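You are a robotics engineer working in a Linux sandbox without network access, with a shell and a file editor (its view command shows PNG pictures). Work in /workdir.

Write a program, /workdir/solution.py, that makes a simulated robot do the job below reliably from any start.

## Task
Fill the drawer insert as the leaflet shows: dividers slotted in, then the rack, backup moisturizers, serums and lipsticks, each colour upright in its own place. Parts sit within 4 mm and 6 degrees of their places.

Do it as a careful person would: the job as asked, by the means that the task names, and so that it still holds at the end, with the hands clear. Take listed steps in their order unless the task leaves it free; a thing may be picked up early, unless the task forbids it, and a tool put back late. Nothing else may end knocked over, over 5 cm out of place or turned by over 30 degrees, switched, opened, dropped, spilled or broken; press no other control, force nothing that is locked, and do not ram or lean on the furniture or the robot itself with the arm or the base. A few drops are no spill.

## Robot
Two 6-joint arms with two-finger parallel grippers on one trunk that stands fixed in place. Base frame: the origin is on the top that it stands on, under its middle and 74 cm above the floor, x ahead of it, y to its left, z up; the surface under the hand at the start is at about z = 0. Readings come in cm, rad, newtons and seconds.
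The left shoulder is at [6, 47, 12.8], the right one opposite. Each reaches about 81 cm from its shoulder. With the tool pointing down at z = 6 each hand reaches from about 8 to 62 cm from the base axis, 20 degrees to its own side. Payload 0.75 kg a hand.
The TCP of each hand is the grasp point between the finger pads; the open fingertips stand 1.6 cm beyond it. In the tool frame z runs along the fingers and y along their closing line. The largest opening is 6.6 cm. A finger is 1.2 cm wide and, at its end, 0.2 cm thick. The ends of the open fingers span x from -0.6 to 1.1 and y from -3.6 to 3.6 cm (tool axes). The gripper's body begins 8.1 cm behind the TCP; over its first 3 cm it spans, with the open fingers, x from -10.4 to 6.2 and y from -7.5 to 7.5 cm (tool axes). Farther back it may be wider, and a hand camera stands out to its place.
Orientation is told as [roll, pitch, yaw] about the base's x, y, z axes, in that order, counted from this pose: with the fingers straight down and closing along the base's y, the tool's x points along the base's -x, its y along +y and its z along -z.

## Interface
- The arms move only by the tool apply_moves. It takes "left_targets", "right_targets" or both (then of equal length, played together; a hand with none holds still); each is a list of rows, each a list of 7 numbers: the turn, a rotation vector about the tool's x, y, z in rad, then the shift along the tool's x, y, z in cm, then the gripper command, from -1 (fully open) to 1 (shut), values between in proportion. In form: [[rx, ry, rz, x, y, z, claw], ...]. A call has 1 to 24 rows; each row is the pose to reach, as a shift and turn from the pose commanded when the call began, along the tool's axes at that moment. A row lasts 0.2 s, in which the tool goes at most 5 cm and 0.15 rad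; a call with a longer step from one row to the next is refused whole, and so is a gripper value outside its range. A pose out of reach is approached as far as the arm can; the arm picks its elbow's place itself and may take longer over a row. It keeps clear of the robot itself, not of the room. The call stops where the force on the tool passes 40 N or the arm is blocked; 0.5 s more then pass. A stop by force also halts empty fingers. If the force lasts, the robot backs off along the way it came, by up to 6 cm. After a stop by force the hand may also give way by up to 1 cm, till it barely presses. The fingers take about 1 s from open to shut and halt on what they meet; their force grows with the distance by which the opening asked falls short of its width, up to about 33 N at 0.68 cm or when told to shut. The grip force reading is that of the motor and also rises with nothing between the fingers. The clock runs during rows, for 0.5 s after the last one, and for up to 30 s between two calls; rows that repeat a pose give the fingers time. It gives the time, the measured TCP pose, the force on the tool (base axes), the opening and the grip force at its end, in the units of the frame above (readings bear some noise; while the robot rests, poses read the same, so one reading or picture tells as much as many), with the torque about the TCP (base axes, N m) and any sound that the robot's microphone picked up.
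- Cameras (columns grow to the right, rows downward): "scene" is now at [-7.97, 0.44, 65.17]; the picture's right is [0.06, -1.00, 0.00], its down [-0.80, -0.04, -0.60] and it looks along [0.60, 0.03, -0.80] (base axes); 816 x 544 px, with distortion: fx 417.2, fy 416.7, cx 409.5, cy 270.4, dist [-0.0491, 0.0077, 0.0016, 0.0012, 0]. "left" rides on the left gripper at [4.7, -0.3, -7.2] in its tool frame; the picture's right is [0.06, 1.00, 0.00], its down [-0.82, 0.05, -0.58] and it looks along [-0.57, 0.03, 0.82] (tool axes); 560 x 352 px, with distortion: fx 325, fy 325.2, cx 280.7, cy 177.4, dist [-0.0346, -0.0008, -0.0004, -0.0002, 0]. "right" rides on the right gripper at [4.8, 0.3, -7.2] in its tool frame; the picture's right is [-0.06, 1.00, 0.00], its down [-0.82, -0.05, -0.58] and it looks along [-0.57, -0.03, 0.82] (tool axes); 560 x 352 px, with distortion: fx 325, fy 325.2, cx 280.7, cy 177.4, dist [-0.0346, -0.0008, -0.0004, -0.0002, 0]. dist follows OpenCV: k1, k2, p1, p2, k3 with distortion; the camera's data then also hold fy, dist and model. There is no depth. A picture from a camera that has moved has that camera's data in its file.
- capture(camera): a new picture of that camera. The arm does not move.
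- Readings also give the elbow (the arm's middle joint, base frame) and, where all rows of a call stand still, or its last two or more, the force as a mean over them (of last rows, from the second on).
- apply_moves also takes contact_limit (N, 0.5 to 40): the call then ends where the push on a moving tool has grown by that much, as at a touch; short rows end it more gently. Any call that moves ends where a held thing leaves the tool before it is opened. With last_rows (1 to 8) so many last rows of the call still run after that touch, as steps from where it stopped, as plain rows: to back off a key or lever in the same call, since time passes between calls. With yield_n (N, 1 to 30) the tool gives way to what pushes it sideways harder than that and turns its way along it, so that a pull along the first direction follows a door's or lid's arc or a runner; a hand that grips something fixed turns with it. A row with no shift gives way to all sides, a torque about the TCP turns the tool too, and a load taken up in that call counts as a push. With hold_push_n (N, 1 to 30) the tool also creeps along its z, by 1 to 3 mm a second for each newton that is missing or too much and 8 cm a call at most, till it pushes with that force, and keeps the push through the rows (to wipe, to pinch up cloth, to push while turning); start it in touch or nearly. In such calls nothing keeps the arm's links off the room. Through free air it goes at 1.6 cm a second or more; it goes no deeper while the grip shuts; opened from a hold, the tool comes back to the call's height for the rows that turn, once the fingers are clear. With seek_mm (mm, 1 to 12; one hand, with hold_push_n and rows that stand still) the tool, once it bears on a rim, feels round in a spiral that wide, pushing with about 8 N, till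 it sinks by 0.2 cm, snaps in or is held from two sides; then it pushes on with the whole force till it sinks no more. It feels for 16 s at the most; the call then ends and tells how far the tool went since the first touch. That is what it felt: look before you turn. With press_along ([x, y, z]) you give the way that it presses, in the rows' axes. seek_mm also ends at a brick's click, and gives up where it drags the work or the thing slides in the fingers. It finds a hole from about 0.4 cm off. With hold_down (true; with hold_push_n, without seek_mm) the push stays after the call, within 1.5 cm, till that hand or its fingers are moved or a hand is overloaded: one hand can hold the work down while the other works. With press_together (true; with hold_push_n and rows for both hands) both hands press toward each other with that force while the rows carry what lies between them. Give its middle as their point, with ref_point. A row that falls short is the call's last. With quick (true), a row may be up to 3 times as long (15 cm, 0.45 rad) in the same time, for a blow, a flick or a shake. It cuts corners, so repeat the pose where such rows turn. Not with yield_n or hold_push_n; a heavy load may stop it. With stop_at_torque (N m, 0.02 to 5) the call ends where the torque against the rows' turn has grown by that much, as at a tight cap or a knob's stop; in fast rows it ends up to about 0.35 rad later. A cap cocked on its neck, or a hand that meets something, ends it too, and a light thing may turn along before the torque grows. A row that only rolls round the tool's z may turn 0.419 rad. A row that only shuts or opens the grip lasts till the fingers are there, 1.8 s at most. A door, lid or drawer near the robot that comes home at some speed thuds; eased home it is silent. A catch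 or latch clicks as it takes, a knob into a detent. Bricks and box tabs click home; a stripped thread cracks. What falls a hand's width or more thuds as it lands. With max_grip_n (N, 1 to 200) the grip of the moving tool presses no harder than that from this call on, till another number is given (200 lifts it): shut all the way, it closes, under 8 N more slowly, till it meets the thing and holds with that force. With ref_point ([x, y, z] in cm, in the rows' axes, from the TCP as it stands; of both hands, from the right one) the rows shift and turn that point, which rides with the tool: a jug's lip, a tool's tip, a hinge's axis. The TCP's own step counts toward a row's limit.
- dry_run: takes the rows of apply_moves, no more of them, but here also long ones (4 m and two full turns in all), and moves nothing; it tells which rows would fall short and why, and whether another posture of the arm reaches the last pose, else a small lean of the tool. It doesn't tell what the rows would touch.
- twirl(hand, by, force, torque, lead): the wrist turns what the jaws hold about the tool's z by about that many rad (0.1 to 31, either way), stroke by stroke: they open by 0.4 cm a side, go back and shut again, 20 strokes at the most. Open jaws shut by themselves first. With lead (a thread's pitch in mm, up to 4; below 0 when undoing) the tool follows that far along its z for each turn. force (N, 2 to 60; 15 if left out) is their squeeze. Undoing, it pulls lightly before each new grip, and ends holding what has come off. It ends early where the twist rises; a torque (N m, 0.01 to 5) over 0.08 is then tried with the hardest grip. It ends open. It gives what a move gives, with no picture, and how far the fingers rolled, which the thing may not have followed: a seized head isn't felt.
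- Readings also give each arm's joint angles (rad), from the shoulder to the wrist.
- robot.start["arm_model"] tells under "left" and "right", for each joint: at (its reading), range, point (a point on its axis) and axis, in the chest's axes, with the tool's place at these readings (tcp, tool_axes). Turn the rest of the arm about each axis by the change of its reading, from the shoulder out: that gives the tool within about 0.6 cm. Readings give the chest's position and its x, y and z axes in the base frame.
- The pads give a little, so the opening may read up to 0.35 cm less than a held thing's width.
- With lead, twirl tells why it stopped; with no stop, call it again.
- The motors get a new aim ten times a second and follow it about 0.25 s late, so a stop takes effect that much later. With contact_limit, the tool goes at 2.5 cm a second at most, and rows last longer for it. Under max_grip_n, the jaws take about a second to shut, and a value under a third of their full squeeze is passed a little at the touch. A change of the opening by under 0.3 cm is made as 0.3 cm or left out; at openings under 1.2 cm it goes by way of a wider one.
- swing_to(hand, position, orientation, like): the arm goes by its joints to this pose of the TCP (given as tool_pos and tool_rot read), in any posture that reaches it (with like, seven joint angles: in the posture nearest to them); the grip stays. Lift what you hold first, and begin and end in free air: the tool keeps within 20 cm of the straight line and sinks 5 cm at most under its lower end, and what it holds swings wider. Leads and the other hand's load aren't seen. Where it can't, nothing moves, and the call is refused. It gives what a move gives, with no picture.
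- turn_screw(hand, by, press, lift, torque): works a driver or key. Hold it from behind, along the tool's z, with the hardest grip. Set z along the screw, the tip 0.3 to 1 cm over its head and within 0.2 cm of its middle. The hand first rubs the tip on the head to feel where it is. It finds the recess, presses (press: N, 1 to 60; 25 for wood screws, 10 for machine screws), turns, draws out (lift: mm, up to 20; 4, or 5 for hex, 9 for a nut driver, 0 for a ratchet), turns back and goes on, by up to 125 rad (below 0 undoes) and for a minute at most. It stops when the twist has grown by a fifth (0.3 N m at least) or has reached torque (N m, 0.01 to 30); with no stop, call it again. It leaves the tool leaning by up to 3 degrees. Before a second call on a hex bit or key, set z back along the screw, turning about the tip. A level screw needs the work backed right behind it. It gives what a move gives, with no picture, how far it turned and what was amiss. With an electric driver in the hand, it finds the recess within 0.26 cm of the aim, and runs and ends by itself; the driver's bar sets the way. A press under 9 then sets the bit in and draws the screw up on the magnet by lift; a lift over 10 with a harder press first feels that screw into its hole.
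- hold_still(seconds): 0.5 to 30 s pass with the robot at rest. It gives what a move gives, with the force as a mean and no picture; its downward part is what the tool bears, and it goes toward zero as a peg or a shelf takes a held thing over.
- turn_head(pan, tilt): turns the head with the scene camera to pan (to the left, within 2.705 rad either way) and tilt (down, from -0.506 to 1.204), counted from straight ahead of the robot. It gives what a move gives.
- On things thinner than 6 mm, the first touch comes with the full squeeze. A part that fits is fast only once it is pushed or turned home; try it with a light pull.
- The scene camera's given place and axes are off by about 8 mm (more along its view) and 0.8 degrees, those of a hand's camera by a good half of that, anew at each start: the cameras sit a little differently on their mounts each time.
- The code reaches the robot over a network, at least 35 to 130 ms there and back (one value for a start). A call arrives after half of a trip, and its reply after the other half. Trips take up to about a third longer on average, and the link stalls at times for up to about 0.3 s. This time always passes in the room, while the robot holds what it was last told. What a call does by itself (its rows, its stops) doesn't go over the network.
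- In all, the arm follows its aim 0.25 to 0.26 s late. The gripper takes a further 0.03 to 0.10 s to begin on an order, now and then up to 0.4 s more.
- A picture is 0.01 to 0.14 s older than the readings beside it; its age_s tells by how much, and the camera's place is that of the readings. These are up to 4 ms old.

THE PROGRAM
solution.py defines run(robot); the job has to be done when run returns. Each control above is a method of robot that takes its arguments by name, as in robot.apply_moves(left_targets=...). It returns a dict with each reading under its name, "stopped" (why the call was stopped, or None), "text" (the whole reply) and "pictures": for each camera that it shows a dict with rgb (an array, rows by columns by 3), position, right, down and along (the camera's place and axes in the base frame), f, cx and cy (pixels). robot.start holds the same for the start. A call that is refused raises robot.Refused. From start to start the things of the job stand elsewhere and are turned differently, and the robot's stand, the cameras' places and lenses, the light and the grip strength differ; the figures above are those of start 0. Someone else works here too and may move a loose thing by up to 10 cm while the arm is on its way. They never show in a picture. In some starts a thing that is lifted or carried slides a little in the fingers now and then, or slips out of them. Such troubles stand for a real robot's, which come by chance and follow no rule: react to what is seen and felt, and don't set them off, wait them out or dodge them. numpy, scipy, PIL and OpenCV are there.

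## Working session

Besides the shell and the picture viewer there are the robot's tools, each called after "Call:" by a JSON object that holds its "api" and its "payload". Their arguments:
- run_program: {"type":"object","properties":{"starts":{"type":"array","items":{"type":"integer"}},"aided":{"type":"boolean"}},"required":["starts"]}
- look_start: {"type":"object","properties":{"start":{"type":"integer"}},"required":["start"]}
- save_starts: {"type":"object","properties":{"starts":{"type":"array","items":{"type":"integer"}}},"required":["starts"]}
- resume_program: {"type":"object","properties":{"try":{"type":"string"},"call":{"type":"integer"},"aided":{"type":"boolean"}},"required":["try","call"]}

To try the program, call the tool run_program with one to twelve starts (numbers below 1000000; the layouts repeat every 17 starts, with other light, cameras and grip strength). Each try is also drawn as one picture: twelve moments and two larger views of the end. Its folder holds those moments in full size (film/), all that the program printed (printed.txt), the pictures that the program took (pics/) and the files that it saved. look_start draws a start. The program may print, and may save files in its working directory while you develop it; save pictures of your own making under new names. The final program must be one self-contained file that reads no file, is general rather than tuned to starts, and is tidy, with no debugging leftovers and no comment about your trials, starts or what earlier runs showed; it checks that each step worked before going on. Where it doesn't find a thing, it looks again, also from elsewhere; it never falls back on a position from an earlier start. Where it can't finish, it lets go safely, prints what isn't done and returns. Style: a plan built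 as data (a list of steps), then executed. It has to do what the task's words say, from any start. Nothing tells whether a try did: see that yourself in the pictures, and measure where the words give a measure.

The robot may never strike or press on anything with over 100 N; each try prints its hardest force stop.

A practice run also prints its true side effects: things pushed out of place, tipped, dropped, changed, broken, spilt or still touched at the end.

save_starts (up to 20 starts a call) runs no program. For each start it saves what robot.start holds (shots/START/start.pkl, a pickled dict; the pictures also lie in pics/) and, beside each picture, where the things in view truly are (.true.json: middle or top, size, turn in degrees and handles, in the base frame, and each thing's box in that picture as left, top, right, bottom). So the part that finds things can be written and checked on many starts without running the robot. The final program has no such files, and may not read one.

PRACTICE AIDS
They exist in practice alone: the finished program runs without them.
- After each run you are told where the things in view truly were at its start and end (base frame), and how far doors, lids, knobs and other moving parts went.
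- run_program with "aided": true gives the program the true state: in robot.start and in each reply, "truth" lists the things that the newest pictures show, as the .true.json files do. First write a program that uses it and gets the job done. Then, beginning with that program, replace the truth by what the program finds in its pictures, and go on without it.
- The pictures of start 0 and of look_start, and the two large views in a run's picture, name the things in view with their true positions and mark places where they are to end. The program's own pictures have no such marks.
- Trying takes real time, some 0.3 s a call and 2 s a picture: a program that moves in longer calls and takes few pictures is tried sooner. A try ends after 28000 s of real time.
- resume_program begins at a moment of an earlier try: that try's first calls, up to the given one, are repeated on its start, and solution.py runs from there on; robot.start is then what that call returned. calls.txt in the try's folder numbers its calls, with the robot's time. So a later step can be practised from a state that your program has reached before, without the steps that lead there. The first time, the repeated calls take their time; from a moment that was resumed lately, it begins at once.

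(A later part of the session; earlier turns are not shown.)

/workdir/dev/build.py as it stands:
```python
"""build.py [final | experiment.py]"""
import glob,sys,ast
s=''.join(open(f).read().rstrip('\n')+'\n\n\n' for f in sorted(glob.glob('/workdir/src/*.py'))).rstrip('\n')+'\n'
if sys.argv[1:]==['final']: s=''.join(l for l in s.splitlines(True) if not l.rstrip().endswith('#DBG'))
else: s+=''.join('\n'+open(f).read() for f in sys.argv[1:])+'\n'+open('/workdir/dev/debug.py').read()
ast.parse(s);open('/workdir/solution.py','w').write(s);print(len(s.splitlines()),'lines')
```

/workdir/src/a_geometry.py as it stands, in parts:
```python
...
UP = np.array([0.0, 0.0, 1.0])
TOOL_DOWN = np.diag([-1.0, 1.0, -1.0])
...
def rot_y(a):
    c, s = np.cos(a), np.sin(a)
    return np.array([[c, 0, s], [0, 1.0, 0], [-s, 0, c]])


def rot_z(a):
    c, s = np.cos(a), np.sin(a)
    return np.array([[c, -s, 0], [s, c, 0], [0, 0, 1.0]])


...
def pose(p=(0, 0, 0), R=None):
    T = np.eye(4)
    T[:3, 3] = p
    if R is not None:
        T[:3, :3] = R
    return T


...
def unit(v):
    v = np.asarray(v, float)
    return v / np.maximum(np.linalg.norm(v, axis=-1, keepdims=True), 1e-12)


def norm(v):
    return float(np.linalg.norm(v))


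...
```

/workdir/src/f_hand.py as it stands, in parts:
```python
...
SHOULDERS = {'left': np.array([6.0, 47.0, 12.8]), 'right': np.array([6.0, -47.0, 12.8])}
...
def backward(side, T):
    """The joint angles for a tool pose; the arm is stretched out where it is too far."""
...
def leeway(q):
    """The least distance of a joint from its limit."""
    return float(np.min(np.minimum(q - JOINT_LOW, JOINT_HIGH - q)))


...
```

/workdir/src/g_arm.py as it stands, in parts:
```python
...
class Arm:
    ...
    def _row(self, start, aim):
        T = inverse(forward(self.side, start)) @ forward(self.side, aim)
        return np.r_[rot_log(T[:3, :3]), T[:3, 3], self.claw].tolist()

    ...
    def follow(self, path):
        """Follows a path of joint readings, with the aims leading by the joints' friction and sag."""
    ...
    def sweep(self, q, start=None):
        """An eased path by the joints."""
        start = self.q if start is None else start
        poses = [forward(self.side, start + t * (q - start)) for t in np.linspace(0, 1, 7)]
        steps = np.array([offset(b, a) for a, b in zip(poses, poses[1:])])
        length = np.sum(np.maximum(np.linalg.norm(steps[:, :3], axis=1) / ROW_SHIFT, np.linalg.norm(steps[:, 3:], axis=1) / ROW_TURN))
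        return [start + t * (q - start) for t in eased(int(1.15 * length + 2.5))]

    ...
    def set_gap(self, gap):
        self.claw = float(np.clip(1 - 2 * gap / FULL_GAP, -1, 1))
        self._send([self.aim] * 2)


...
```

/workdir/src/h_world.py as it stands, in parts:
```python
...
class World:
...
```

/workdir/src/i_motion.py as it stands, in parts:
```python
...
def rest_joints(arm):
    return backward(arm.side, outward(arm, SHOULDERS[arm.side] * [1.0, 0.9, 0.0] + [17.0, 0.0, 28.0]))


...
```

View /workdir/runs/016_start66/film.png

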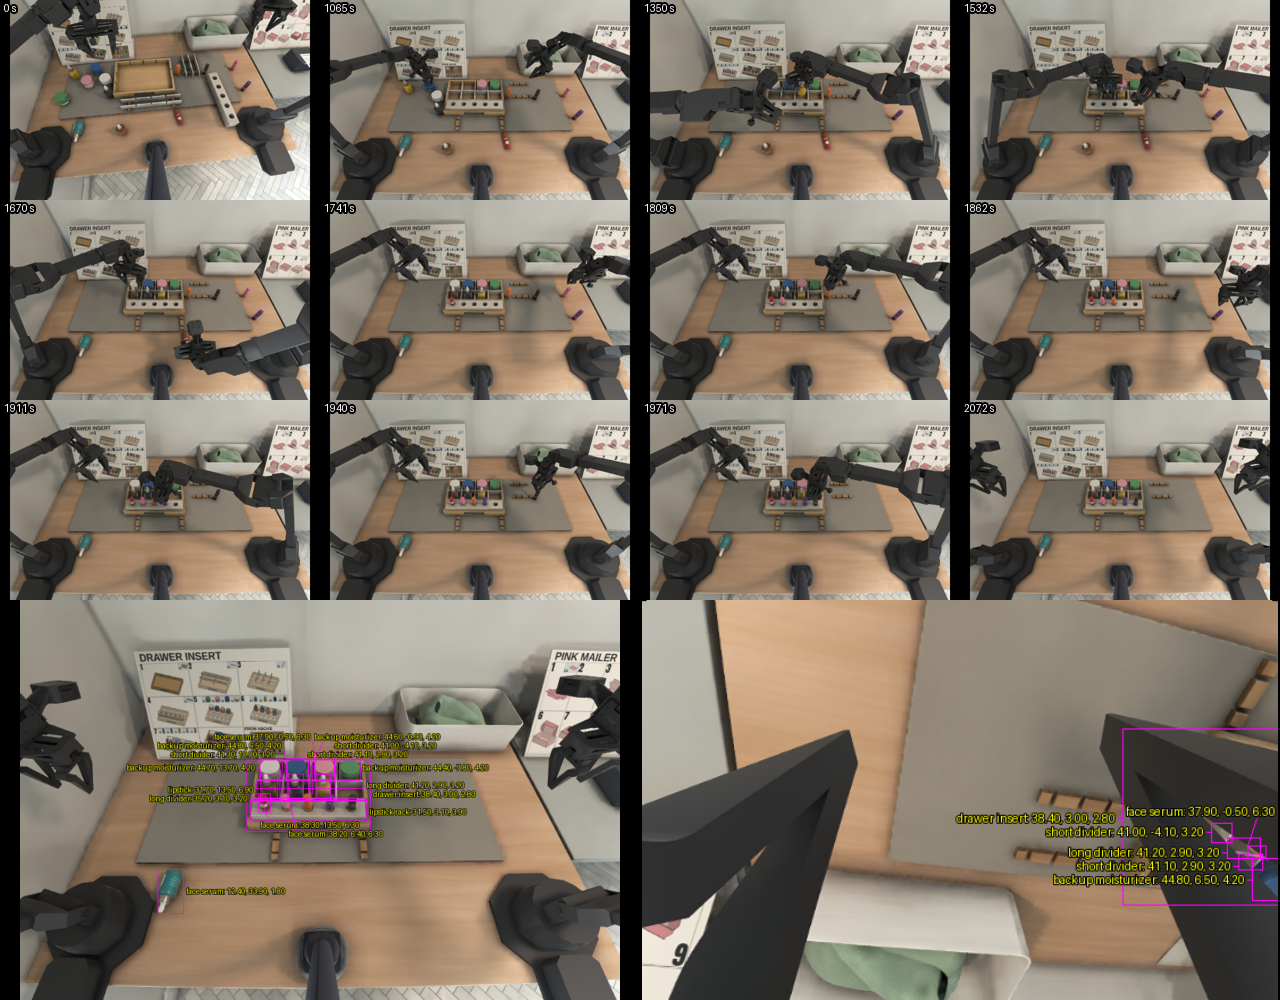

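```bash
cd /workdir && cat src/i_motion.py src/k_a_places.py src/k_grasps.py
```

```text
# ----------------------------------------------------------------------------
# Getting about without touching anything
# ----------------------------------------------------------------------------

TALLEST = 11.0
ARM_GAP = 3.5
WRIST_REACH = 59.3
ELBOW_ROOM = 5.0


class Obstacles:
    """Distances from points to the things that stand around. Where one is missing, it may be anywhere."""

    def __init__(self, world, without=()):
        points = world.skins(without)
        self.world, self.tree, self.top = world, cKDTree(points), points[:, 2].max()
        self.fixed = cKDTree(np.concatenate([apply(T, shape.skin(1.0)) for shape, T in world.fixtures()]))

    def clearance(self, points, most=2.5):
        near = points[points[:, 2] < self.top + most]
        return min(self.tree.query(near, distance_upper_bound=most)[0].min(initial=most),
                   self.fixture_clearance(points, most + 0.3) - 0.3, self.world.wall - points[:, 1].max())

    def fixture_clearance(self, points, most):
        return float(min(most, self.fixed.query(points, distance_upper_bound=most)[0].min()))

    def headroom(self, points):
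        """How far the points are above the ground, or above all that may stand there unseen."""
        if self.world.unexplored:
            return float(points[:, 2].min() - TALLEST)
        low = points[points[:, 2] < points[:, 2].min() + 2.0]
        return float(np.min(low[:, 2] - self.world.ground(low[:, :2])))


def elbow_excess(world, arm, q):
    """By how much the upper arm leans back too far towards the wall."""
    room = world.wall - ELBOW_ROOM - SHOULDERS[arm.side][1]
    return max(0.0, -np.arcsin(min(1.0, room / (UPPER_ARM[2] * max(-np.sin(q[0]), 0.01)))) - q[1])


def off_wall(world, arm, q):
    return q + elbow_excess(world, arm, q) * np.array([0, 1, -1, 0, 0, 0])


def reachable(world, arm, q, margin=0.03):
    return leeway(q) > margin and q[2] < 2.8 and not elbow_excess(world, arm, q)


def raised(arm, q, rise):
    """The joints for the tool that much higher; it gives way towards the shoulder where the reach ends."""
    T = shifted(arm.tool_at(q), rise * UP)
    w = T[:3, 3] - WRIST * T[:3, 2] - SHOULDERS[arm.side]
    reach = max(WRIST_REACH, norm(w - rise * UP))
    excess = max(0.0, np.hypot(w[0], w[1]) - np.sqrt(max(reach ** 2 - w[2] ** 2, 1.0)))
    return np.clip(arm.solve(shifted(T, -excess * unit(w * [1, 1, 0]))), JOINT_LOW, JOINT_HIGH)


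def moving_points(arm, q, whole=False):
    """Points on the arm and on what it holds."""
    points = [arm.skin(q, whole=whole)]
    if arm.load is not None:
        points.append(apply(arm.tool_at(q) @ arm.load.local, arm.load.shape.skin(0.6)))
    return np.concatenate(points)


class Sweep:
    """The room that an arm takes up at some joint readings."""

    def __init__(self, arm, qs):
        self.tree = cKDTree(np.concatenate([moving_points(arm, q, whole=True)[::2] for q in qs]))

    def distance(self, arm, qs):
        """How near the other arm comes to it along a path."""
        return min(self.tree.query(moving_points(arm, q, whole=True)[::3], distance_upper_bound=8.0)[0].min() for q in qs)


def route(world, arm, goal):
    """The lowest clear path to these joints: straight up, across by the joints, and straight down."""
    obstacles = Obstacles(world)

    def room(q):
        points = moving_points(arm, q)
        return min(obstacles.clearance(points), obstacles.headroom(points))

    def climb(q, level):
        rise = level - moving_points(arm, q)[:, 2].min()
        return [q] + [off_wall(world, arm, raised(arm, q, rise * t)) for t in eased(int(rise / 3.0 + 2.0)) if rise > 0.5]

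    for level in (0.0, 5.0, 7.5) * (arm.load is not None) + (TALLEST, 13.5, 16.0, 20.0, 25.0, 31.0):
        up, down = climb(arm.q, level), climb(goal, level)
        across = [up[-1]] + [off_wall(world, arm, q) for q in arm.sweep(down[-1], up[-1])]
        probes = [(a + b) / 2 for a, b in zip(across, across[1:])] + across
        if all(room(q) > 1.8 for q in probes) and all(room(q) > min(room(way[0]) - 0.2, 1.0) for way in (up, down) for q in way):
            return up[1:] + (across if len(up) > 1 else across[1:]) + (down[::-1] if len(down) > 1 else [])
    raise OutOfReach(f'no clear way for the {arm.side} arm')


def travel(world, arm, goal, ahead=()):
    """Takes an arm to these joints. The other one first makes way for that, and for the joints that lie ahead."""
    path = route(world, arm, goal)
    other = world.other(arm)
    if Sweep(other, [other.q]).distance(arm, path + list(ahead)) < ARM_GAP:
        rest(world, other)
    if Sweep(other, [other.q]).distance(arm, path + list(ahead)) < 0.5 * ARM_GAP:
        raise OutOfReach('the arms are in the way of each other')
    if not arm.can_follow(path + list(ahead)):
        raise OutOfReach(f'the {arm.side} arm has no room to get there')
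    arm.sag = 0.5 * arm.sag
    arm.follow(path)


def outward(arm, p, lean=0.0, turn=0.0):
    """A tool pose that faces away from the shoulder, with the fingers leaning outward."""
    return pose(p, rot_z(heading(p - SHOULDERS[arm.side]) + turn) @ rot_y(-lean) @ TOOL_DOWN)


def rest_joints(arm):
    return backward(arm.side, outward(arm, SHOULDERS[arm.side] * [1.0, 0.9, 0.0] + [17.0, 0.0, 28.0]))


def rest(world, arm):
    if norm(arm.q - rest_joints(arm)) > 0.2:
        arm.follow(route(world, arm, rest_joints(arm)))


def viewpoints(world, arm, target, distance, tilt, turn):
    """Joints at which the hand's camera looks at a point, about so far tilted from straight down."""
    obstacles, target = Obstacles(world), np.asarray(target, float)
    for more, share in product((0.0, 0.15, 0.3), (1.0, 0.6)):
        R = outward(arm, target, tilt + more - angle_between(arm.camera.local[:3, 2], UP), turn * share)[:3, :3]
        camera = pose(R=R) @ arm.camera.local
        for reach in distance * np.array([1.0, 1.1, 0.9, 1.2, 1.35]):
            q = arm.solve(pose(target - reach * camera[:3, 2] - camera[:3, 3], R))
            if reachable(world, arm, q, 0.05):
                points = arm.skin(q)
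                if obstacles.headroom(points) > 2.0 and obstacles.clearance(points, 4.0) >= 4.0:
                    yield q
# ----------------------------------------------------------------------------
# Where the leaflet puts the parts
# ----------------------------------------------------------------------------

CELLS = (10.65, 3.55, -3.55, -10.65)
LONG_ROWS, SHORT_ROW, JAR_ROW, SERUM_ROW, RACK_ROW = (2.81, -3.18), 2.74, 6.25, -0.16, -6.85
ACROSS = rot_z(np.pi / 2)


class Place(namedtuple('Place', 'base seat entry')):
    """A thing's pose in the frame of a base, and the height above it at which the thing first meets walls."""

    def at(self, rise):
        return self.base.T @ shifted(self.seat, rise * UP)


def in_insert(world, x, y, R=None):
    return Place(world.insert, pose((x, y, SEAT), R), RIM - SEAT)


def in_rack(world, hole):
    return Place(world.rack, pose((hole * HOLE_PITCH, 0.0, HOLE_FLOOR)), RACK_HEIGHT - HOLE_FLOOR)


def in_holder(world, kind):
    """The slots for a divider: in both bars of its own holder, and for a short one also in either bar of the long holder."""
    places = []
    for name, holder in HOLDERS.items():
        if world.things[name].found and (kind == holder.holds or kind == 'short divider'):
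            middles = (0.0,) if kind == holder.holds else (holder.bars, -holder.bars)
            places += [Place(world.things[name], pose((x, y, 0.0), rot_z(yaw)), HOLDER_HEIGHT)
                       for x, y, yaw in product(middles, holder.slots, (0.0, np.pi)[:3 - KINDS[kind].turns])]
    return places


def on_mat(world, T):
    return Place(world.mat, inverse(world.mat.T) @ T, 0.0)


def is_free(world, thing, place):
    return cKDTree(world.skins([thing, place.base])).query(apply(place.at(0.0), thing.shape.skin(0.6)), distance_upper_bound=1.0)[0].min() > 0.6
# ----------------------------------------------------------------------------
# Choosing an arm and a grasp
# ----------------------------------------------------------------------------

# The thing's width, the opening to approach with, how far the tips pass a spot, the spots (x, z),
# how far above its seat the thing is let go, and how much a leaning hand hinders fitting it.
Grip = namedtuple('Grip', 'width opening depth spots drop fuss')
GRIPS = {
    'long divider': Grip(2 * DIVIDER_HALF, 1.8, 0.7, [(-1.2, 1.6), (1.2, 1.6)], 0.0, 8.0),
    'short divider': Grip(2 * DIVIDER_HALF, 1.8, 0.7, [(-2.6, 1.7), (-1.9, 1.7), (2.4, 1.7), (3.2, 1.7)], 0.0, 40.0),
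    'rack': Grip(2 * RACK_HALF[1], 6.2, 0.6, [(0.0, 3.4), (0.0, 3.6)], 0.6, 0.0),
    'jar': Grip(5.4, FULL_GAP, 0.7, [(0.0, 3.95), (0.0, 4.25)], 0.05, 0.0),
    'serum': Grip(3.58, 5.0, 0.7, [(0.0, 4.1)], 0.0, 0.0),
    'lipstick': Grip(1.84, 3.2, 0.35, [(0.0, 5.2)], 0.1, 0.0),
}
# How far the fingers may lean from a thing's axis; round things may also be grasped lying.
LEANS = np.radians([0, 10, 20, 30, 38, 45])
ROUND_LEANS = np.r_[LEANS, np.radians([52, 60, 90, 110, 125])]
STEEPEST_LEAN = 1.06
ROUND_SPINS = 16
LIFT = 4.5
LEAST_CLEARANCE = 0.2
MOVE_COST = 4.0
BARRED_AROUND = np.array([2.0, 2.0, 2.0, 0.45, 0.45, 0.45])

# A hold is a grasp on a thing at one place. T is the thing's pose, turned to whichever of its like sides suits.
Hold = namedtuple('Hold', 'cost T')
Move = namedtuple('Move', 'cost arm grasp start place')
NO_MOVE = Move(np.inf, None, None, None, None)


@cache
def grasps(thing):
    """Poses of the tool in the thing's frame at which the thing stays clear of the palm."""
    grip, palm = GRIPS[thing.kind], cKDTree(PALM.skin(0.6))
    flips = (0.0, np.pi) if KINDS[thing.kind].turns == 1 else (0.0,)
    leans = LEANS if KINDS[thing.kind].turns else ROUND_LEANS
    poses = [pose((x, 0, z), rot_z(flip) @ rot_y(-lean) @ TOOL_DOWN) @ pose(grip.depth * UP - TIP[:3, 3])
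             for (x, z), lean, flip in product(grip.spots, np.r_[leans, -leans[1:]], flips)]
    return [G for G in poses if palm.query(apply(inverse(G), thing.shape.skin(0.6)))[0].min() > 0.8]


def like_poses(thing, T):
    """The poses that can't be told from this one. The first pose of a round thing has its y level."""
    turns = KINDS[thing.kind].turns
    if not turns and T[2, 2] < 0.99:
        T = T @ pose(R=rot_z(np.arctan2(T[2, 1], T[2, 0])))
    return [T @ pose(R=rot_z(a)) for a in np.linspace(0, 2 * np.pi, turns or ROUND_SPINS, endpoint=False)]


class Planner:
    """Finds the cheapest way to bring a thing to a goal, if need be by way of places where it is set down."""

    def __init__(self, world, thing, ignored=()):
        self.world, self.thing, self.obstacles = world, thing, Obstacles(world, [thing, *ignored])
        self.grip, self._holds = GRIPS[thing.kind], {}
        holders = [arm for arm in world.arms.values() if arm.load is thing]
        self.grasps, self.skin = [inverse(thing.local)] if holders else grasps(thing), hand_skin(self.grip.opening)
        self.keys = list(product(holders or world.arms.values(), range(len(self.grasps))))

    def strain(self, arm, tool):
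        """How awkward a pose is for an arm."""
        lean = angle_between(tool[:3, 2], -UP)
        if lean > STEEPEST_LEAN or abs(tool[2, 1]) > 0.3:
            return np.inf
        q, above = arm.solve(tool), arm.solve(shifted(tool, LIFT * UP))
        if not (reachable(self.world, arm, q, 0.08) and reachable(self.world, arm, above, 0.05)):
            return np.inf
        if any(other is arm and norm(offset(tool, T) / BARRED_AROUND) < 1 for other, T in self.world.barred):
            return np.inf
        return (lean / 0.6) ** 2 + 8 * max(0.0, 1.0 - above[2]) ** 2 + 8 * max(0.0, 0.3 - leeway(q)) ** 2 + 0.12 * (q[5] ** 2 + q[3] ** 2)

    def crowding(self, tool):
        """How near the open hand comes to anything else."""
        points = apply(tool, self.skin)
        low = points[points[:, 2] < 4.0]
        heights = np.r_[low[:, 2] - self.world.ground(low[:, :2]), 9.0]
        clearance = self.obstacles.clearance(points, 1.2)
        if min(clearance, heights.min()) < LEAST_CLEARANCE:
            return np.inf
        return 5 * (1.2 - clearance) ** 2 + 0.3 * (5.0 - self.obstacles.fixture_clearance(points[::4], 5.0)) ** 2

    def hold(self, T, key):
        if (T.tobytes(), key) not in self._holds:
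            arm, grasp = key[0], self.grasps[key[1]]
            best = Hold(np.inf, None)
            for strain, like in sorted(((self.strain(arm, like @ grasp), like) for like in like_poses(self.thing, T)), key=lambda x: x[0]):
                if strain >= best.cost:
                    break
                best = min(best, Hold(strain + self.crowding(like @ grasp), like), key=lambda hold: hold.cost)
            self._holds[T.tobytes(), key] = best
        return self._holds[T.tobytes(), key]

    def move(self, start, place):
        """The best way to do it with one grasp. A thing in hand has no start."""
        best, goal = NO_MOVE, place.at(self.grip.drop)
        for key in self.keys:
            there, grasp = self.hold(goal, key), self.grasps[key[1]]
            cost = MOVE_COST + there.cost + (place.base is self.world.insert) * self.grip.fuss * angle_between(grasp[:3, 2], -UP) ** 2
            if cost < best.cost:
                here = Hold(0.0, None) if start is None else self.hold(start, key)
                if cost + here.cost < best.cost:
                    turned = place._replace(seat=place.seat @ inverse(goal) @ there.T)
                    best = Move(cost + here.cost, key[0], grasp, here.T, turned)
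        return best

    def first_move(self, place):
        """The first move of the cheapest way, with the cost of the whole way."""
        best, onward = self.move(self.thing.T, place), [(0.0, place)]
        for moves, group in enumerate(stops(self.world, self.thing), 2):
            if best.cost < moves * (MOVE_COST + 0.5):
                break
            group = [(min(cost + self.move(stop.at(0.0), then).cost for cost, then in onward), stop) for stop in group]
            for cost, stop in sorted(group, key=lambda pair: pair[0]):
                if cost + MOVE_COST < best.cost:
                    move = self.move(self.thing.T, stop)
                    best = cheapest([best, move._replace(cost=cost + move.cost)])
                    onward.append((cost, stop))
        note('MOVE', self.thing.name, best.cost, best.arm and (best.arm.side, best.grasp[:3, 3], best.place.at(0)[:3, 3]))  #DBG
        return best


def cheapest(moves):
    return min(moves, key=lambda move: move.cost, default=NO_MOVE)


def free_spots(world, thing, R, count, away_from=None):
    """Poses of a thing, turned so, at level places with room around them, where both arms reach."""
    grid = np.array(list(product(np.arange(13.0, 34.0, 1.5), np.arange(-25.0, 40.0, 1.5))))
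    outline = (thing.shape.skin(2.0) - thing.shape.middle) @ R.T
    outline[:, :2] += 0.8 * unit(outline[:, :2])
    points = (grid[:, None] + outline[:, :2]).reshape(-1, 2)
    levels = world.ground(points).reshape(len(grid), -1)
    others = np.concatenate([world.skins([thing])] + [apply(T, shape.skin(1.0)) for shape, T in world.fixtures()])
    room = cKDTree(others[:, :2]).query(points, distance_upper_bound=6.0)[0].reshape(len(grid), -1).min(1)
    merit = np.minimum(room, 5.0) - 0.08 * np.hypot(grid[:, 0] - 22.0, grid[:, 1])
    merit[(np.ptp(levels, axis=1) > 0.05) | (levels[:, 0] > 1.3 * MAT_HEIGHT) | (room < 0.7)] = -np.inf
    if away_from is not None:
        merit[np.linalg.norm(grid - away_from[:2], axis=1) < 12.0] = -np.inf
    for _ in range(count):
        best = int(np.argmax(merit))
        if merit[best] > -np.inf:
            yield pose(np.r_[grid[best], levels[best, 0] - outline[:, 2].min()], R) @ pose(-thing.shape.middle)
        merit[np.linalg.norm(grid - grid[best], axis=1) < 10.0] = -np.inf


def stops(world, thing, away_from=None):
    """Where a thing may be set down on its way: upright, and before that lying with its foot away from a shoulder."""
    if thing.kind.endswith('divider'):
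        yield [place for place in in_holder(world, thing.kind) if is_free(world, thing, place)]
    elif thing.kind == 'rack':
        yield [on_mat(world, T) for T in free_spots(world, thing, ACROSS, 2, away_from)]
    else:
        yield [on_mat(world, T) for T in free_spots(world, thing, np.eye(3), 3, away_from)]
        lying_down = KINDS[thing.kind].stances[1].R
        yield [on_mat(world, T) for shoulder in SHOULDERS.values()
               for T in free_spots(world, thing, rot_z(heading(shoulder - [22.0, 0.0, 0.0])) @ lying_down, 2, away_from)]
```

```bash
cd /workdir && cat src/g_arm.py && for r in 66 61 51; do echo == $r; grep -n -B6 "TROUBLE the left arm has no room" runs/016_start$r/notes.txt | cut -c1-420 | head -24; done
```

```text
# ----------------------------------------------------------------------------
# Moving an arm
# ----------------------------------------------------------------------------

FOOT_DOUBT = spread((0.55, 0.3, 0.15), (0.003, 0.005, 0.007))
JOINT_DOUBT = spread((0.009, 0.007, 0.006), (0.04, 0.03, 0.045))
FLEX_DOUBT = spread(0.1, 0.004)
FLEX_REACH = 1.0
MOUNT_DOUBT = spread((0.35, 0.35, 0.45), 0.006)

# Friction: how far a joint's aim has to lead it, upward and downward.
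LEAD_UP = np.array([0.003, 0.006, 0.008, 0.002, 0.004, 0.003])
LEAD_DOWN = np.array([-0.003, -0.02, -0.006, -0.002, -0.005, -0.003])
LEAD_REST = (LEAD_UP + LEAD_DOWN) / 2
STILL = 0.002
# Coming from here, each joint has taken up its friction in the way that it does on the way down.
RUN_UP = np.array([0.01, -0.035, -0.02, 0.01, 0.055, 0.012])
ROWS_PER_CALL, ROW_SHIFT, ROW_TURN = 24, 4.0, 0.12
WRIGGLES = 4.5


class Trouble(Exception):
    """Something didn't go as planned; the step may be tried again."""


class OutOfReach(Trouble):
    """The arm can't take up a pose."""


class Arm:
    def __init__(self, robot, beliefs, side):
        self.robot, self.side, self.sign = robot, side, np.sign(SHOULDERS[side][1])
        self.joints = Joints(Frame(beliefs, None, pose(SHOULDERS[side]), FOOT_DOUBT), side, JOINT_DOUBT)
        self.tool = Frame(beliefs, self.joints, doubt=FLEX_DOUBT)
        mount = inverse(read_pose(robot.start, side)) @ told_pose(robot.start['pictures'][side])
        self.camera = Frame(beliefs, self.tool, mount, MOUNT_DOUBT)
        self.fingers = {s: Frame(beliefs, self.tool, shape=shape) for s, shape in FINGERS.items()}
        self.read(robot.start)
        self.aim, self.sag, self.claw, self.load = self.q, np.zeros(6), -1.0, None

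    @property
    def q(self):
        return self.joints.q

    def read(self, reply):
        for frame in self.camera.beliefs.frames:
            if frame.parent is self.camera:
                frame.attach(None)
        q = backward(self.side, read_pose(reply, self.side))
        kept = np.exp(-norm(q - self.q) / FLEX_REACH)
        self.tool.local = nudged(pose(), kept * offset(self.tool.local, pose()))
        self.tool.fade(kept, FLEX_DOUBT)
        self.joints.q = q
        self.gap, self.force = reply[self.side + '_finger_gap'], np.array(reply[self.side + '_ft_force'])
        for s, finger in self.fingers.items():
            finger.local = finger_pose(s, self.gap)

    def tool_at(self, q):
        """Where the tool truly is at these joint readings."""
        return self.joints.at(q) @ self.tool.local

    def solve(self, T):
        """The joint readings at which the tool truly is at T."""
        return self.joints.solve(T @ inverse(self.tool.local))

    def parts(self, q=None, gap=None):
        q = self.q if q is None else q
        return arm_parts(self.side, q + self.joints.local, self.tool_at(q), self.gap if gap is None else gap)

    def skin(self, q, gap=None, whole=False):
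        """Points on the hand and the forearm, or on the whole arm."""
        upper, fore, _ = links(self.side, q + self.joints.local)
        parts = [apply(self.tool_at(q), hand_skin(self.gap if gap is None else gap)), apply(fore, LIMBS[1].skin(2.0))]
        return np.concatenate(parts + [apply(upper, LIMBS[0].skin(2.0))] * whole)

    def _row(self, start, aim):
        T = inverse(forward(self.side, start)) @ forward(self.side, aim)
        return np.r_[rot_log(T[:3, :3]), T[:3, 3], self.claw].tolist()

    def _send(self, aims):
        """Plays joint aims as rows, in as few calls as the limits allow."""
        aims = list(aims)
        while aims:
            start, rows = self.aim, []
            while aims and len(rows) < ROWS_PER_CALL and (not rows or norm(rows[-1][:3]) < 2.2):
                step = offset(forward(self.side, aims[0]), forward(self.side, self.aim))
                share = 1 / np.ceil(max(norm(step[:3]) / ROW_SHIFT, norm(step[3:]) / ROW_TURN, 1))
                self.aim = aims.pop(0) if share == 1 else self.aim + share * (aims[0] - self.aim)
                rows.append(self._row(start, self.aim))
            try:
                reply = self.robot.apply_moves(**{self.side + '_targets': rows})
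            except self.robot.Refused as refusal:
                self.aim = start
                raise Trouble(f'a move of the {self.side} arm was refused: {refusal}')
            self.read(reply)
            note('move', self.side, len(rows), self.aim, self.q, self.gap, self.force, reply['stopped'], reply['text'])  #DBG
            if reply['stopped']:
                self.aim = self.q
                raise Trouble(f'the {self.side} arm was stopped: {reply["stopped"]}')
            if 'out of reach' in reply['text']:
                self.aim = self.q + LEAD_REST
                raise OutOfReach(f'the {self.side} arm fell short')

    def can_follow(self, path):
        """Asks the robot whether the arm gets along a path without meeting the robot's own body."""
        rows, last = [], np.zeros(3)
        for k in np.linspace(0, len(path) - 1, min(len(path), ROWS_PER_CALL)).round().astype(int):
            row = self._row(self.aim, path[k])
            last = min((row[:3] - turns * 2 * np.pi * unit(row[:3]) for turns in (0, 1)), key=lambda w: norm(w - last))
            rows.append(last.tolist() + row[3:])
        try:
            reply = self.robot.dry_run(**{self.side + '_targets': rows})
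        except self.robot.Refused:
            return True
        note('DRY', self.side, reply['text'][:300].replace('\n', ' '))  #DBG
        return 'would meet the robot' not in reply['text']

    def follow(self, path):
        """Follows a path of joint readings, with the aims leading by the joints' friction and sag."""
        aims, anchor, lead = [], self.q.copy(), LEAD_REST.copy()
        for q in path:
            change = q - anchor
            pull = np.clip(change / STILL, -1, 1)
            moving = np.abs(pull) == 1
            lead = np.where(moving | (np.abs(lead - LEAD_REST) < (LEAD_UP - LEAD_REST) * 0.999),
                            LEAD_REST + pull * (LEAD_UP - LEAD_REST), lead)
            anchor = np.where(moving, q, anchor)
            aims.append(q + lead + self.sag)
        self._send(aims)

    def approach(self, T, learn):
        """Comes down to a pose in free air, always in the same way; a share of the miss is put down to sag."""
        q = self.solve(T)
        self.follow(self.sweep(q + RUN_UP) + [q + share * RUN_UP for share in (1.0, 0.7, 0.45, 0.25, 0.1, 0.0)])
        self.sag = np.clip(self.sag + learn * (q - self.q), -0.03, 0.03)

    def line(self, T, pace):
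        """A straight, eased path of the tool, at about pace cm a row."""
        start = self.tool.T
        step = offset(T, start)
        count = int(np.ceil(max(norm(step[:3]), 25 * norm(step[3:])) / pace + 0.5))
        return [self.solve(nudged(start, step * t)) for t in eased(count)]

    def wriggle(self, T, radius):
        """A slow path of the tool that winds around the straight one."""
        start, t = self.tool.T, np.arange(1, ROWS_PER_CALL + 1) / ROWS_PER_CALL
        turn, width = 2 * np.pi * WRIGGLES * t, radius * np.clip(np.minimum(8 * t, 7 - 8 * t), 0, 1)
        asides = np.c_[np.cos(turn), np.sin(turn), 0 * t] * width[:, None]
        return [self.solve(shifted(nudged(start, offset(T, start) * min(1.1 * share, 1)), aside)) for share, aside in zip(t, asides)]

    def sweep(self, q, start=None):
        """An eased path by the joints."""
        start = self.q if start is None else start
        poses = [forward(self.side, start + t * (q - start)) for t in np.linspace(0, 1, 7)]
        steps = np.array([offset(b, a) for a, b in zip(poses, poses[1:])])
        length = np.sum(np.maximum(np.linalg.norm(steps[:, :3], axis=1) / ROW_SHIFT, np.linalg.norm(steps[:, 3:], axis=1) / ROW_TURN))
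        return [start + t * (q - start) for t in eased(int(1.15 * length + 2.5))]

    def lift(self, rise):
        self.follow(self.line(shifted(self.tool.T, rise * UP), 1.0))

    def set_gap(self, gap):
        self.claw = float(np.clip(1 - 2 * gap / FULL_GAP, -1, 1))
        self._send([self.aim] * 2)


def eased(count):
    """Shares of a way, in steps that grow at first and shrink at last."""
    speed = np.minimum(np.minimum(np.arange(count) + 1, count - np.arange(count)), 3)
    return np.cumsum(speed) / speed.sum()


== 66
1428-[686] WATCH white jar 0.40(124)/0.70(31)/0.80(36) all 0.61 moved 2.578
1429-[686] WATCH white jar 0.43(122)/0.72(30)/0.80(33) all 0.61 moved 1.365
1430-[686] REPORT left white jar off seat [-0.05  0.09 -0.01] [-0.9 -1.1  0. ] sd [0.03 0.03 0.03]
1431-[686] CHECKPOINT teal serum cpu 293.576
1432-[686] MOVE teal serum 27.565 ('left', array([0.387, 0.   , 3.17 ]), array([15.961,  4.793,  1.79 ]))
1433-[687] DRY left left hand would fall short: row 15, 16 (row 15: the arm would meet the robot's body; short by 3.9 cm and 0.017 rad; no clear posture reaches the last pose from here; it does with the tool turned by [0.052, 0.262, -0.017] rad about the base axes)
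1434:[687] TROUBLE the left arm has no room to get there
1435-[687] CHECKPOINT teal serum cpu 295.068
1436-[687] MOVE teal serum 28.992 ('left', array([-1.006,  0.   ,  4.055]), array([15.961,  4.793,  1.79 ]))
1437-[688] DRY left left hand would fall short: row 23, 24 (row 23: the arm would meet the robot's body; short by 3.6 cm and 0.017 rad; no clear posture reaches the last pose from here; it does with the tool turned by [0.209, -0.035, -0.14] rad about the base axes)
1438:[688] TROUBLE the left arm has no room to get there
--
2396-[1070] WATCH black lipstick 0.71(26)/0.71(39) all 0.61 moved 1.189
2397-[1070] WATCH black lipstick 0.76(25)/0.70(39) all 0.61 moved 0.89
2398-[1070] REPORT inspect 0.71 black lipstick off seat [-0.05 -0.07 -0.04] [0.7 0.3 0. ] sd [0.03 0.04 0.02]
2399-[1070] CHECKPOINT teal serum cpu 732.409
2400-[1070] MOVE teal serum 26.579 ('left', array([0.387, 0.   , 3.17 ]), array([14.461, 18.293,  1.79 ]))
2401-[1071] DRY left left hand would fall short: row 9 (row 9: the arm would meet the robot's body; short by 0.6 cm and 0.0 rad; no clear posture reaches the last pose from here; it does with the tool turned by [0.052, 0.262, -0.017] rad about the base axes)
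2402:[1071] TROUBLE the left arm has no room to get there
2403-[1071] CHECKPOINT teal serum cpu 733.942
2404-[1071] MOVE teal serum 28.295 ('left', array([-1.006,  0.   ,  4.055]), array([14.461, 18.293,  1.79 ]))
2405-[1072] DRY left left hand would fall short: row 23, 24 (row 23: the arm would meet the robot's body; short by 4.7 cm and 0.017 rad; no clear posture reaches the last pose from here; it does with the tool turned by [0.209, -0.035, -0.14] rad about the base axes)
2406:[1072] TROUBLE the left arm has no room to get there
== 61
1649-[734] WATCH black serum 0.50(166)/0.50(53)/0.52(30) all 0.55 moved 3.937
1650-[734] WATCH black serum 0.51(166)/0.52(54)/0.51(30) all 0.55 moved 3.749
1651-[734] REPORT left black serum off seat [ 0.01  0.04 -0.04] [0.3 0.1 0. ] sd [0.03 0.03 0.03]
1652-[734] CHECKPOINT brown serum cpu 577.49
1653-[734] MOVE brown serum 9.785 ('left', array([-0.337,  0.   ,  5.049]), array([39.829, 15.823,  1.745]))
1654-[735] DRY left left hand would fall short: row 24 (row 24: the arm would meet the robot's body; short by 0.4 cm and 0.0 rad; no clear posture reaches the last pose from here; it does with the tool turned by [0.192, -0.035, 0.175] rad about the base axes)
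1655:[735] TROUBLE the left arm has no room to get there
1656-[735] CHECKPOINT brown serum cpu 579.515
1657-[735] MOVE brown serum 9.887 ('left', array([0.983, 0.   , 4.319]), array([39.829, 15.823,  1.745]))
1658-[736] DRY left left hand would fall short: row 17 (row 17: the arm would meet the robot's body; short by 0.4 cm and 0.017 rad; no clear posture reaches the last pose from here; it does with the tool turned by [0.035, 0.262, 0.0] rad about the base axes)
1659:[736] TROUBLE the left arm has no room to get there
== 51
1654-[787] WATCH black serum 0.49(172)/0.54(70)/0.59(28) all 0.55 moved 2.402
1655-[787] REPORT left black serum off seat [-0.03  0.06 -0.05] [0.4 0.4 0. ] sd [0.03 0.03 0.02]
1656-[787] CHECKPOINT brown serum cpu 445.805
1657-[787] MOVE brown serum 11.993 ('left', array([0.983, 0.   , 4.319]), array([40.021, 15.962,  1.768]))
1658-[788] move right 14 [ 0.27  -0.604  1.931 -0.003  1.801  0.001] [ 0.231 -0.613  1.946  0.015  1.779 -0.033] 6.6 [4.9 2.4 3.1] None
1659-[789] DRY left left hand would fall short: row 23, 24 (row 23: the arm would meet the robot's body; short by 3.4 cm and 0.052 rad; no clear posture reaches the last pose from here; it does with the tool turned by [0.244, 0.384, 0.262] rad about the base axes)
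1660:[789] TROUBLE the left arm has no room to get there
1661-[789] CHECKPOINT brown serum cpu 447.607
1662-[789] MOVE brown serum 12.111 ('left', array([-0.337,  0.   ,  5.049]), array([40.021, 15.962,  1.768]))
1663-[790] DRY left left hand would fall short: row 24 (row 24: the arm would meet the robot's body; short by 4.6 cm and 0.017 rad; no clear posture reaches the last pose from here; it does with the tool turned by [0.14, 0.192, 0.122] rad about the base axes)
1664:[790] TROUBLE the left arm has no room to get there
```

```bash
cd /workdir && cat src/f_hand.py && sed -n 70,120p src/a_geometry.py
```

```text
# ----------------------------------------------------------------------------
# The robot's build
# ----------------------------------------------------------------------------

SHOULDERS = {'left': np.array([6.0, 47.0, 12.8]), 'right': np.array([6.0, -47.0, 12.8])}
UPPER_ARM, FOREARM, WRIST = np.array([5.955, 0.0, 30.0]), 30.0, 19.975
JOINT_LOW = np.array([-3.0, -1.7, 0.45, -2.95, 0.25, -3.0])
JOINT_HIGH = np.array([3.0, 1.17, 3.0, 2.95, 2.12, 3.0])
FULL_GAP = 6.6


def links(side, q):
    """The frames of the upper arm, the forearm and the tool."""
    upper = pose(SHOULDERS[side], rot_z(q[0]) @ rot_y(q[1]))
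    fore = upper @ pose(UPPER_ARM, rot_y(q[2]) @ rot_z(q[3]))
    R = rot_y(q[4]) @ rot_z(q[5])
    return upper, fore, fore @ pose(FOREARM * UP + WRIST * R[:, 2], R)


def forward(side, q):
    return links(side, q)[2]


def joint_nudges(side, q):
    """How each joint nudges the tool."""
    upper, fore, tool = links(side, q)
    wrist = apply(fore, FOREARM * UP)
    axes = np.array([UP, upper[:3, 1], upper[:3, 1], fore[:3, 2], fore[:3, 1], tool[:3, 2]])
    pivots = np.array([upper[:3, 3], upper[:3, 3], fore[:3, 3], wrist, wrist, wrist])
    return np.r_[np.cross(axes, tool[:3, 3] - pivots).T, axes.T]


def backward(side, T):
    """The joint angles for a tool pose; the arm is stretched out where it is too far."""
    w = T[:3, 3] - WRIST * T[:3, 2] - SHOULDERS[side]
    upper, crook = norm(UPPER_ARM), np.arctan2(UPPER_ARM[0], UPPER_ARM[2])
    bend = np.arccos(np.clip((w @ w - upper ** 2 - FOREARM ** 2) / (2 * upper * FOREARM), -1, 1))
    lean = np.arctan2(np.hypot(w[0], w[1]), w[2]) - np.arctan2(FOREARM * np.sin(bend), upper + FOREARM * np.cos(bend))
    M = (rot_z(heading(w)) @ rot_y(lean + bend)).T @ T[:3, :3]
    return np.array([heading(w), lean - crook, bend + crook, heading(M[:, 2]),
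                     np.arccos(np.clip(M[2, 2], -1, 1)), np.arctan2(M[2, 1], -M[2, 0])])


def leeway(q):
    """The least distance of a joint from its limit."""
    return float(np.min(np.minimum(q - JOINT_LOW, JOINT_HIGH - q)))


def read_pose(reply, side):
    roll, pitch, yaw = reply[side + '_tool_rot']
    return pose(reply[side + '_tool_pos'], rot_z(yaw) @ rot_y(pitch) @ rot_x(roll) @ TOOL_DOWN)


class Joints(Frame):
    """The end of an arm. Its state is what the joints' readings are off by; its parent is the arm's foot."""

    def __init__(self, foot, side, doubt):
        super().__init__(foot.beliefs, foot, np.zeros(6), doubt)
        self.side, self.q, self._cached = side, np.zeros(6), ((None,) * 3, None)

    def at(self, q):
        return self.parent.T @ shifted(forward(self.side, q + self.local), -SHOULDERS[self.side])

    def solve(self, T):
        return backward(self.side, shifted(inverse(self.parent.T) @ T, SHOULDERS[self.side])) - self.local

    @property
    def T(self):
        state = self.q, self.local, self.parent.local
        if any(now is not then for now, then in zip(state, self._cached[0])):
            self._cached = state, self.at(self.q)
        return self._cached[1]

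    def correct(self, change):
        self.local = self.local + change

    def jacobian(self):
        J = self._inherited(self.parent)[0]
        J[:, self.slot] = joint_nudges(self.side, self.q + self.local)
        return J


# A finger in its own frame, whose origin is the inner middle of its tip; and the rest of the hand.
TIP = pose((0.54, 0.0, 1.55), rot_y(0.037))
FINGERS = {s: Shape(block('robot', (-0.51, 0.51), (0.0, s * 0.06), (0.0, -6.4), (-2.6, 1.965), (s * 0.652, s * 3.19)))
           for s in (1, -1)}
KNUCKLES = {s: Shape(block('robot', (-2.7, 2.2), (s * 0.6, s * 3.0), (-6.0, -7.0), (-3.2, 2.7), (s * 0.7, s * 3.0)),
                     block('robot', (-3.2, 2.7), (s * 0.7, s * 3.0), (-7.0, -8.4)),
                     block('robot', (-2.5, 2.0), (s * 0.7, s * 3.0), (-8.4, -10.0))) for s in (1, -1)}
PALM = Shape(block('robot', (-3.0, 3.0), (-7.5, 7.5), (-8.1, -11.2)),
             block('robot', (-3.2, 3.2), (-3.2, 3.2), (-11.2, -23.0)),
             block('robot', (4.0, 6.2), (-1.0, 1.0), (-7.4, -9.4)),
             block('robot', (-11.8, -6.2), (-2.6, 2.6), (-9.0, -14.5)))
LIMBS = (Shape(cone('robot', (-3.0, 32.0), 3.6)), Shape(cone('robot', (-3.0, 33.0), 3.4)))
ELBOW = Shape(cone('robot', (-4.0, 12.0), 6.0))


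def finger_pose(sign, gap):
    return shifted(TIP, (0, sign * gap / 2, 0))


def arm_parts(side, q, tool, gap):
    """The placed shapes of an arm."""
    upper, fore, _ = links(side, q)
    parts = [Placed(PALM, tool), Placed(LIMBS[0], upper), Placed(LIMBS[1], fore), Placed(ELBOW, fore)]
    return parts + [Placed(shapes[s], tool @ finger_pose(s, gap)) for shapes in (FINGERS, KNUCKLES) for s in (1, -1)]


def hand_skin(gap):
    """Points all over the hand, in the tool's frame."""
    parts = [apply(finger_pose(s, gap), shapes[s].skin(spacing))
             for shapes, spacing in ((FINGERS, 0.45), (KNUCKLES, 1.0)) for s in (1, -1)]
    return np.concatenate(parts + [PALM.skin(1.2)])


def offset(T, base):
    """The nudge that takes base to T."""
    return np.r_[T[:3, 3] - base[:3, 3], rot_log(T[:3, :3] @ base[:3, :3].T)]


def lever(r):
    """Carries a nudge over to a point that lies r from the first one."""
    M = np.eye(6)
    M[:3, 3:] = [[0, r[2], -r[1]], [-r[2], 0, r[0]], [r[1], -r[0], 0]]
    return M


def unit(v):
    v = np.asarray(v, float)
    return v / np.maximum(np.linalg.norm(v, axis=-1, keepdims=True), 1e-12)


def norm(v):
    return float(np.linalg.norm(v))


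def wrap(a):
    return (a + np.pi) % (2 * np.pi) - np.pi


def heading(v):
    return float(np.arctan2(v[1], v[0]))


def angle_between(a, b):
    return float(np.arccos(np.clip(unit(a) @ unit(b), -1, 1)))


def turn_onto(a, b):
    """The shortest rotation that takes direction a to direction b."""
    axis = np.cross(a, b)
    if norm(axis) < 1e-9:
        axis = np.cross(a, [0.6, 0.8, 0.1])
    return rot_exp(unit(axis) * angle_between(a, b))


def spread(shift, turn):
    """A covariance of a nudge from its standard deviations."""
    return np.diag(np.r_[np.ones(3) * shift, np.ones(3) * turn] ** 2)
```

```bash
cd /workdir && cat > dev/x_probe.py <<'E'
def run(robot):
    import pickle
    W=World(robot);arm=W.arms['left'];rng=np.random.default_rng(int(robot.start['left_tool_pos'][0]*100+robot.start['pictures']['scene']['f']*100))
    arm.follow(arm.sweep(rest_joints(arm)));out=[]
    arm.set_gap(5.0)
    while len(out)<330:
        az=rng.uniform(-1.5,-0.2);r=rng.uniform(11,24);p=SHOULDERS['left']*[1,1,0]+r*np.array([np.cos(az),np.sin(az),0])
        R=rot_z(az+rng.uniform(-2.4,2.4))@rot_y(rng.uniform(-1.05,1.05))@TOOL_DOWN
        zs=np.linspace(19,1.5,18);qs=[backward('left',pose(p+z*UP,R)) for z in zs]
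        qs=[q for q in qs if leeway(q)>0]
        if len(qs)<8 or np.abs(np.diff(qs,axis=0)).max()>.5: continue
        path=[arm.q+t*(qs[0]-arm.q) for t in np.linspace(0,1,7)[1:-1]]+qs
        rows,last=[],np.zeros(3)
        for q in path:
            row=arm._row(arm.aim,q)
            last=min((row[:3]-turns*2*np.pi*unit(row[:3]) for turns in (0,1)),key=lambda w:norm(w-last));rows.append(last.tolist()+row[3:])
        try: t=robot.dry_run(left_targets=rows)['text']
        except robot.Refused as e: t='REFUSED '+str(e)
        out.append((np.array(path),t[:400]))
    pickle.dump(out,open('probe.pkl','wb'))
E
python3 dev/build.py dev/x_probe.py
```

```text
2637 lines
```

Call:
{"api": "run_program", "payload": {"starts": [66,51], "aided": true}}

```text
start 66: the program ran to its end; ended at 32 s after 332 calls; force stops 0; side effects: none; picture: runs/017_start66/film.png
truly, at the start (base frame, cm): drawer insert middle [38.0, 3.1, 2.8], turned -91.0 degrees; long divider middle [25.2, 0.4, 2.3], turned -90.0 degrees; long divider middle [21.8, 0.4, 2.3], turned -90.0 degrees; short divider middle [43.6, -19.1, 2.3], turned 0.0 degrees; short divider middle [43.6, -22.6, 2.3], turned 0.0 degrees; short divider middle [43.6, -26.1, 2.3], turned 0.0 degrees; backup moisturizer middle [37.9, 22.6, 3.3], turned -117.0 degrees; backup moisturizer middle [45.8, 28.2, 3.3], turned 130.0 degrees; backup moisturizer middle [37.7, 31.8, 3.3], turned -81.0 degrees; backup moisturizer middle [29.3, 43.2, 3.3], turned -119.0 degrees; face serum middle [10.8, 14.1, 4.5], turned -72.0 degrees; face serum middle [29.5, 20.4, 5.4], turned -83.0 degrees; face serum middle [44.0, 39.9, 5.4], turned -27.0 degrees; face serum middle [12.4, 33.9, 1.8], turned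 84.0 degrees; lipstick rack middle [21.4, -33.0, 3.0], turned -176.0 degrees; lipstick middle [14.8, -11.4, 0.9], turned 99.0 degrees
truly, at the end (base frame, cm): drawer insert middle [38.0, 3.1, 2.8], turned -91.0 degrees; long divider middle [25.2, 0.4, 2.3], turned -90.0 degrees; long divider middle [21.8, 0.4, 2.3], turned -90.0 degrees; short divider middle [43.6, -19.1, 2.3], turned 0.0 degrees; short divider middle [43.6, -22.6, 2.3], turned 0.0 degrees; short divider middle [43.6, -26.1, 2.3], turned 0.0 degrees; backup moisturizer middle [37.9, 22.6, 3.3], turned -117.0 degrees; backup moisturizer middle [45.8, 28.2, 3.3], turned 130.0 degrees; backup moisturizer middle [37.7, 31.8, 3.3], turned -81.0 degrees; backup moisturizer middle [29.3, 43.2, 3.3], turned -119.0 degrees; face serum middle [10.8, 14.1, 4.5], turned -72.0 degrees; face serum middle [29.5, 20.4, 5.4], turned -83.0 degrees; face serum middle [44.0, 39.9, 5.4], turned -27.0 degrees; face serum middle [12.4, 33.9, 1.8], turned 84.0 degrees; lipstick rack middle [21.4, -33.0, 3.0], turned -176.0 degrees; lipstick middle [14.8, -11.4, 0.9], turned 99.0 degrees

start 51: the program ran to its end; ended at 30 s after 332 calls; force stops 0; side effects: none; picture: runs/017_start51/film.png
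truly, at the start (base frame, cm): drawer insert middle [39.7, 5.4, 2.8], turned -90.0 degrees; long divider middle [25.2, 5.4, 2.3], turned -90.0 degrees; long divider middle [21.8, 5.4, 2.3], turned -90.0 degrees; short divider middle [43.6, -14.1, 2.3], turned 0.0 degrees; short divider middle [43.6, -17.6, 2.3], turned 0.0 degrees; short divider middle [43.6, -21.1, 2.3], turned 0.0 degrees; backup moisturizer middle [35.3, 29.7, 3.3], turned -59.0 degrees; backup moisturizer middle [35.9, 39.2, 3.3], turned -147.0 degrees; backup moisturizer middle [42.0, 47.9, 3.3], turned -84.0 degrees; backup moisturizer middle [24.0, 45.5, 3.3], turned 75.0 degrees; face serum middle [11.9, 31.0, 1.8], turned 88.0 degrees; face serum middle [29.5, 25.4, 5.4], turned -83.0 degrees; face serum middle [34.6, 48.8, 5.4], turned -82.0 degrees; face serum middle [21.3, 38.8, 5.4], turned -89.0 degrees; lipstick rack middle [34.4, -38.0, 3.0], turned 30.0 degrees; lipstick middle [12.9, -0.7, 3.7], turned 45.0 degrees
truly, at the end (base frame, cm): drawer insert middle [39.7, 5.4, 2.8], turned -90.0 degrees; long divider middle [25.2, 5.4, 2.3], turned -90.0 degrees; long divider middle [21.8, 5.4, 2.3], turned -90.0 degrees; short divider middle [43.6, -14.1, 2.3], turned 0.0 degrees; short divider middle [43.6, -17.6, 2.3], turned 0.0 degrees; short divider middle [43.6, -21.1, 2.3], turned 0.0 degrees; backup moisturizer middle [35.3, 29.7, 3.3], turned -59.0 degrees; backup moisturizer middle [35.9, 39.2, 3.3], turned -147.0 degrees; backup moisturizer middle [42.0, 47.9, 3.3], turned -84.0 degrees; backup moisturizer middle [24.0, 45.5, 3.3], turned 75.0 degrees; face serum middle [11.9, 31.0, 1.8], turned 88.0 degrees; face serum middle [29.5, 25.4, 5.4], turned -83.0 degrees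; face serum middle [34.6, 48.8, 5.4], turned -82.0 degrees; face serum middle [21.3, 38.8, 5.4], turned -89.0 degrees; lipstick rack middle [34.4, -38.0, 3.0], turned 30.0 degrees; lipstick middle [12.9, -0.7, 3.7], turned 45.0 degrees
```

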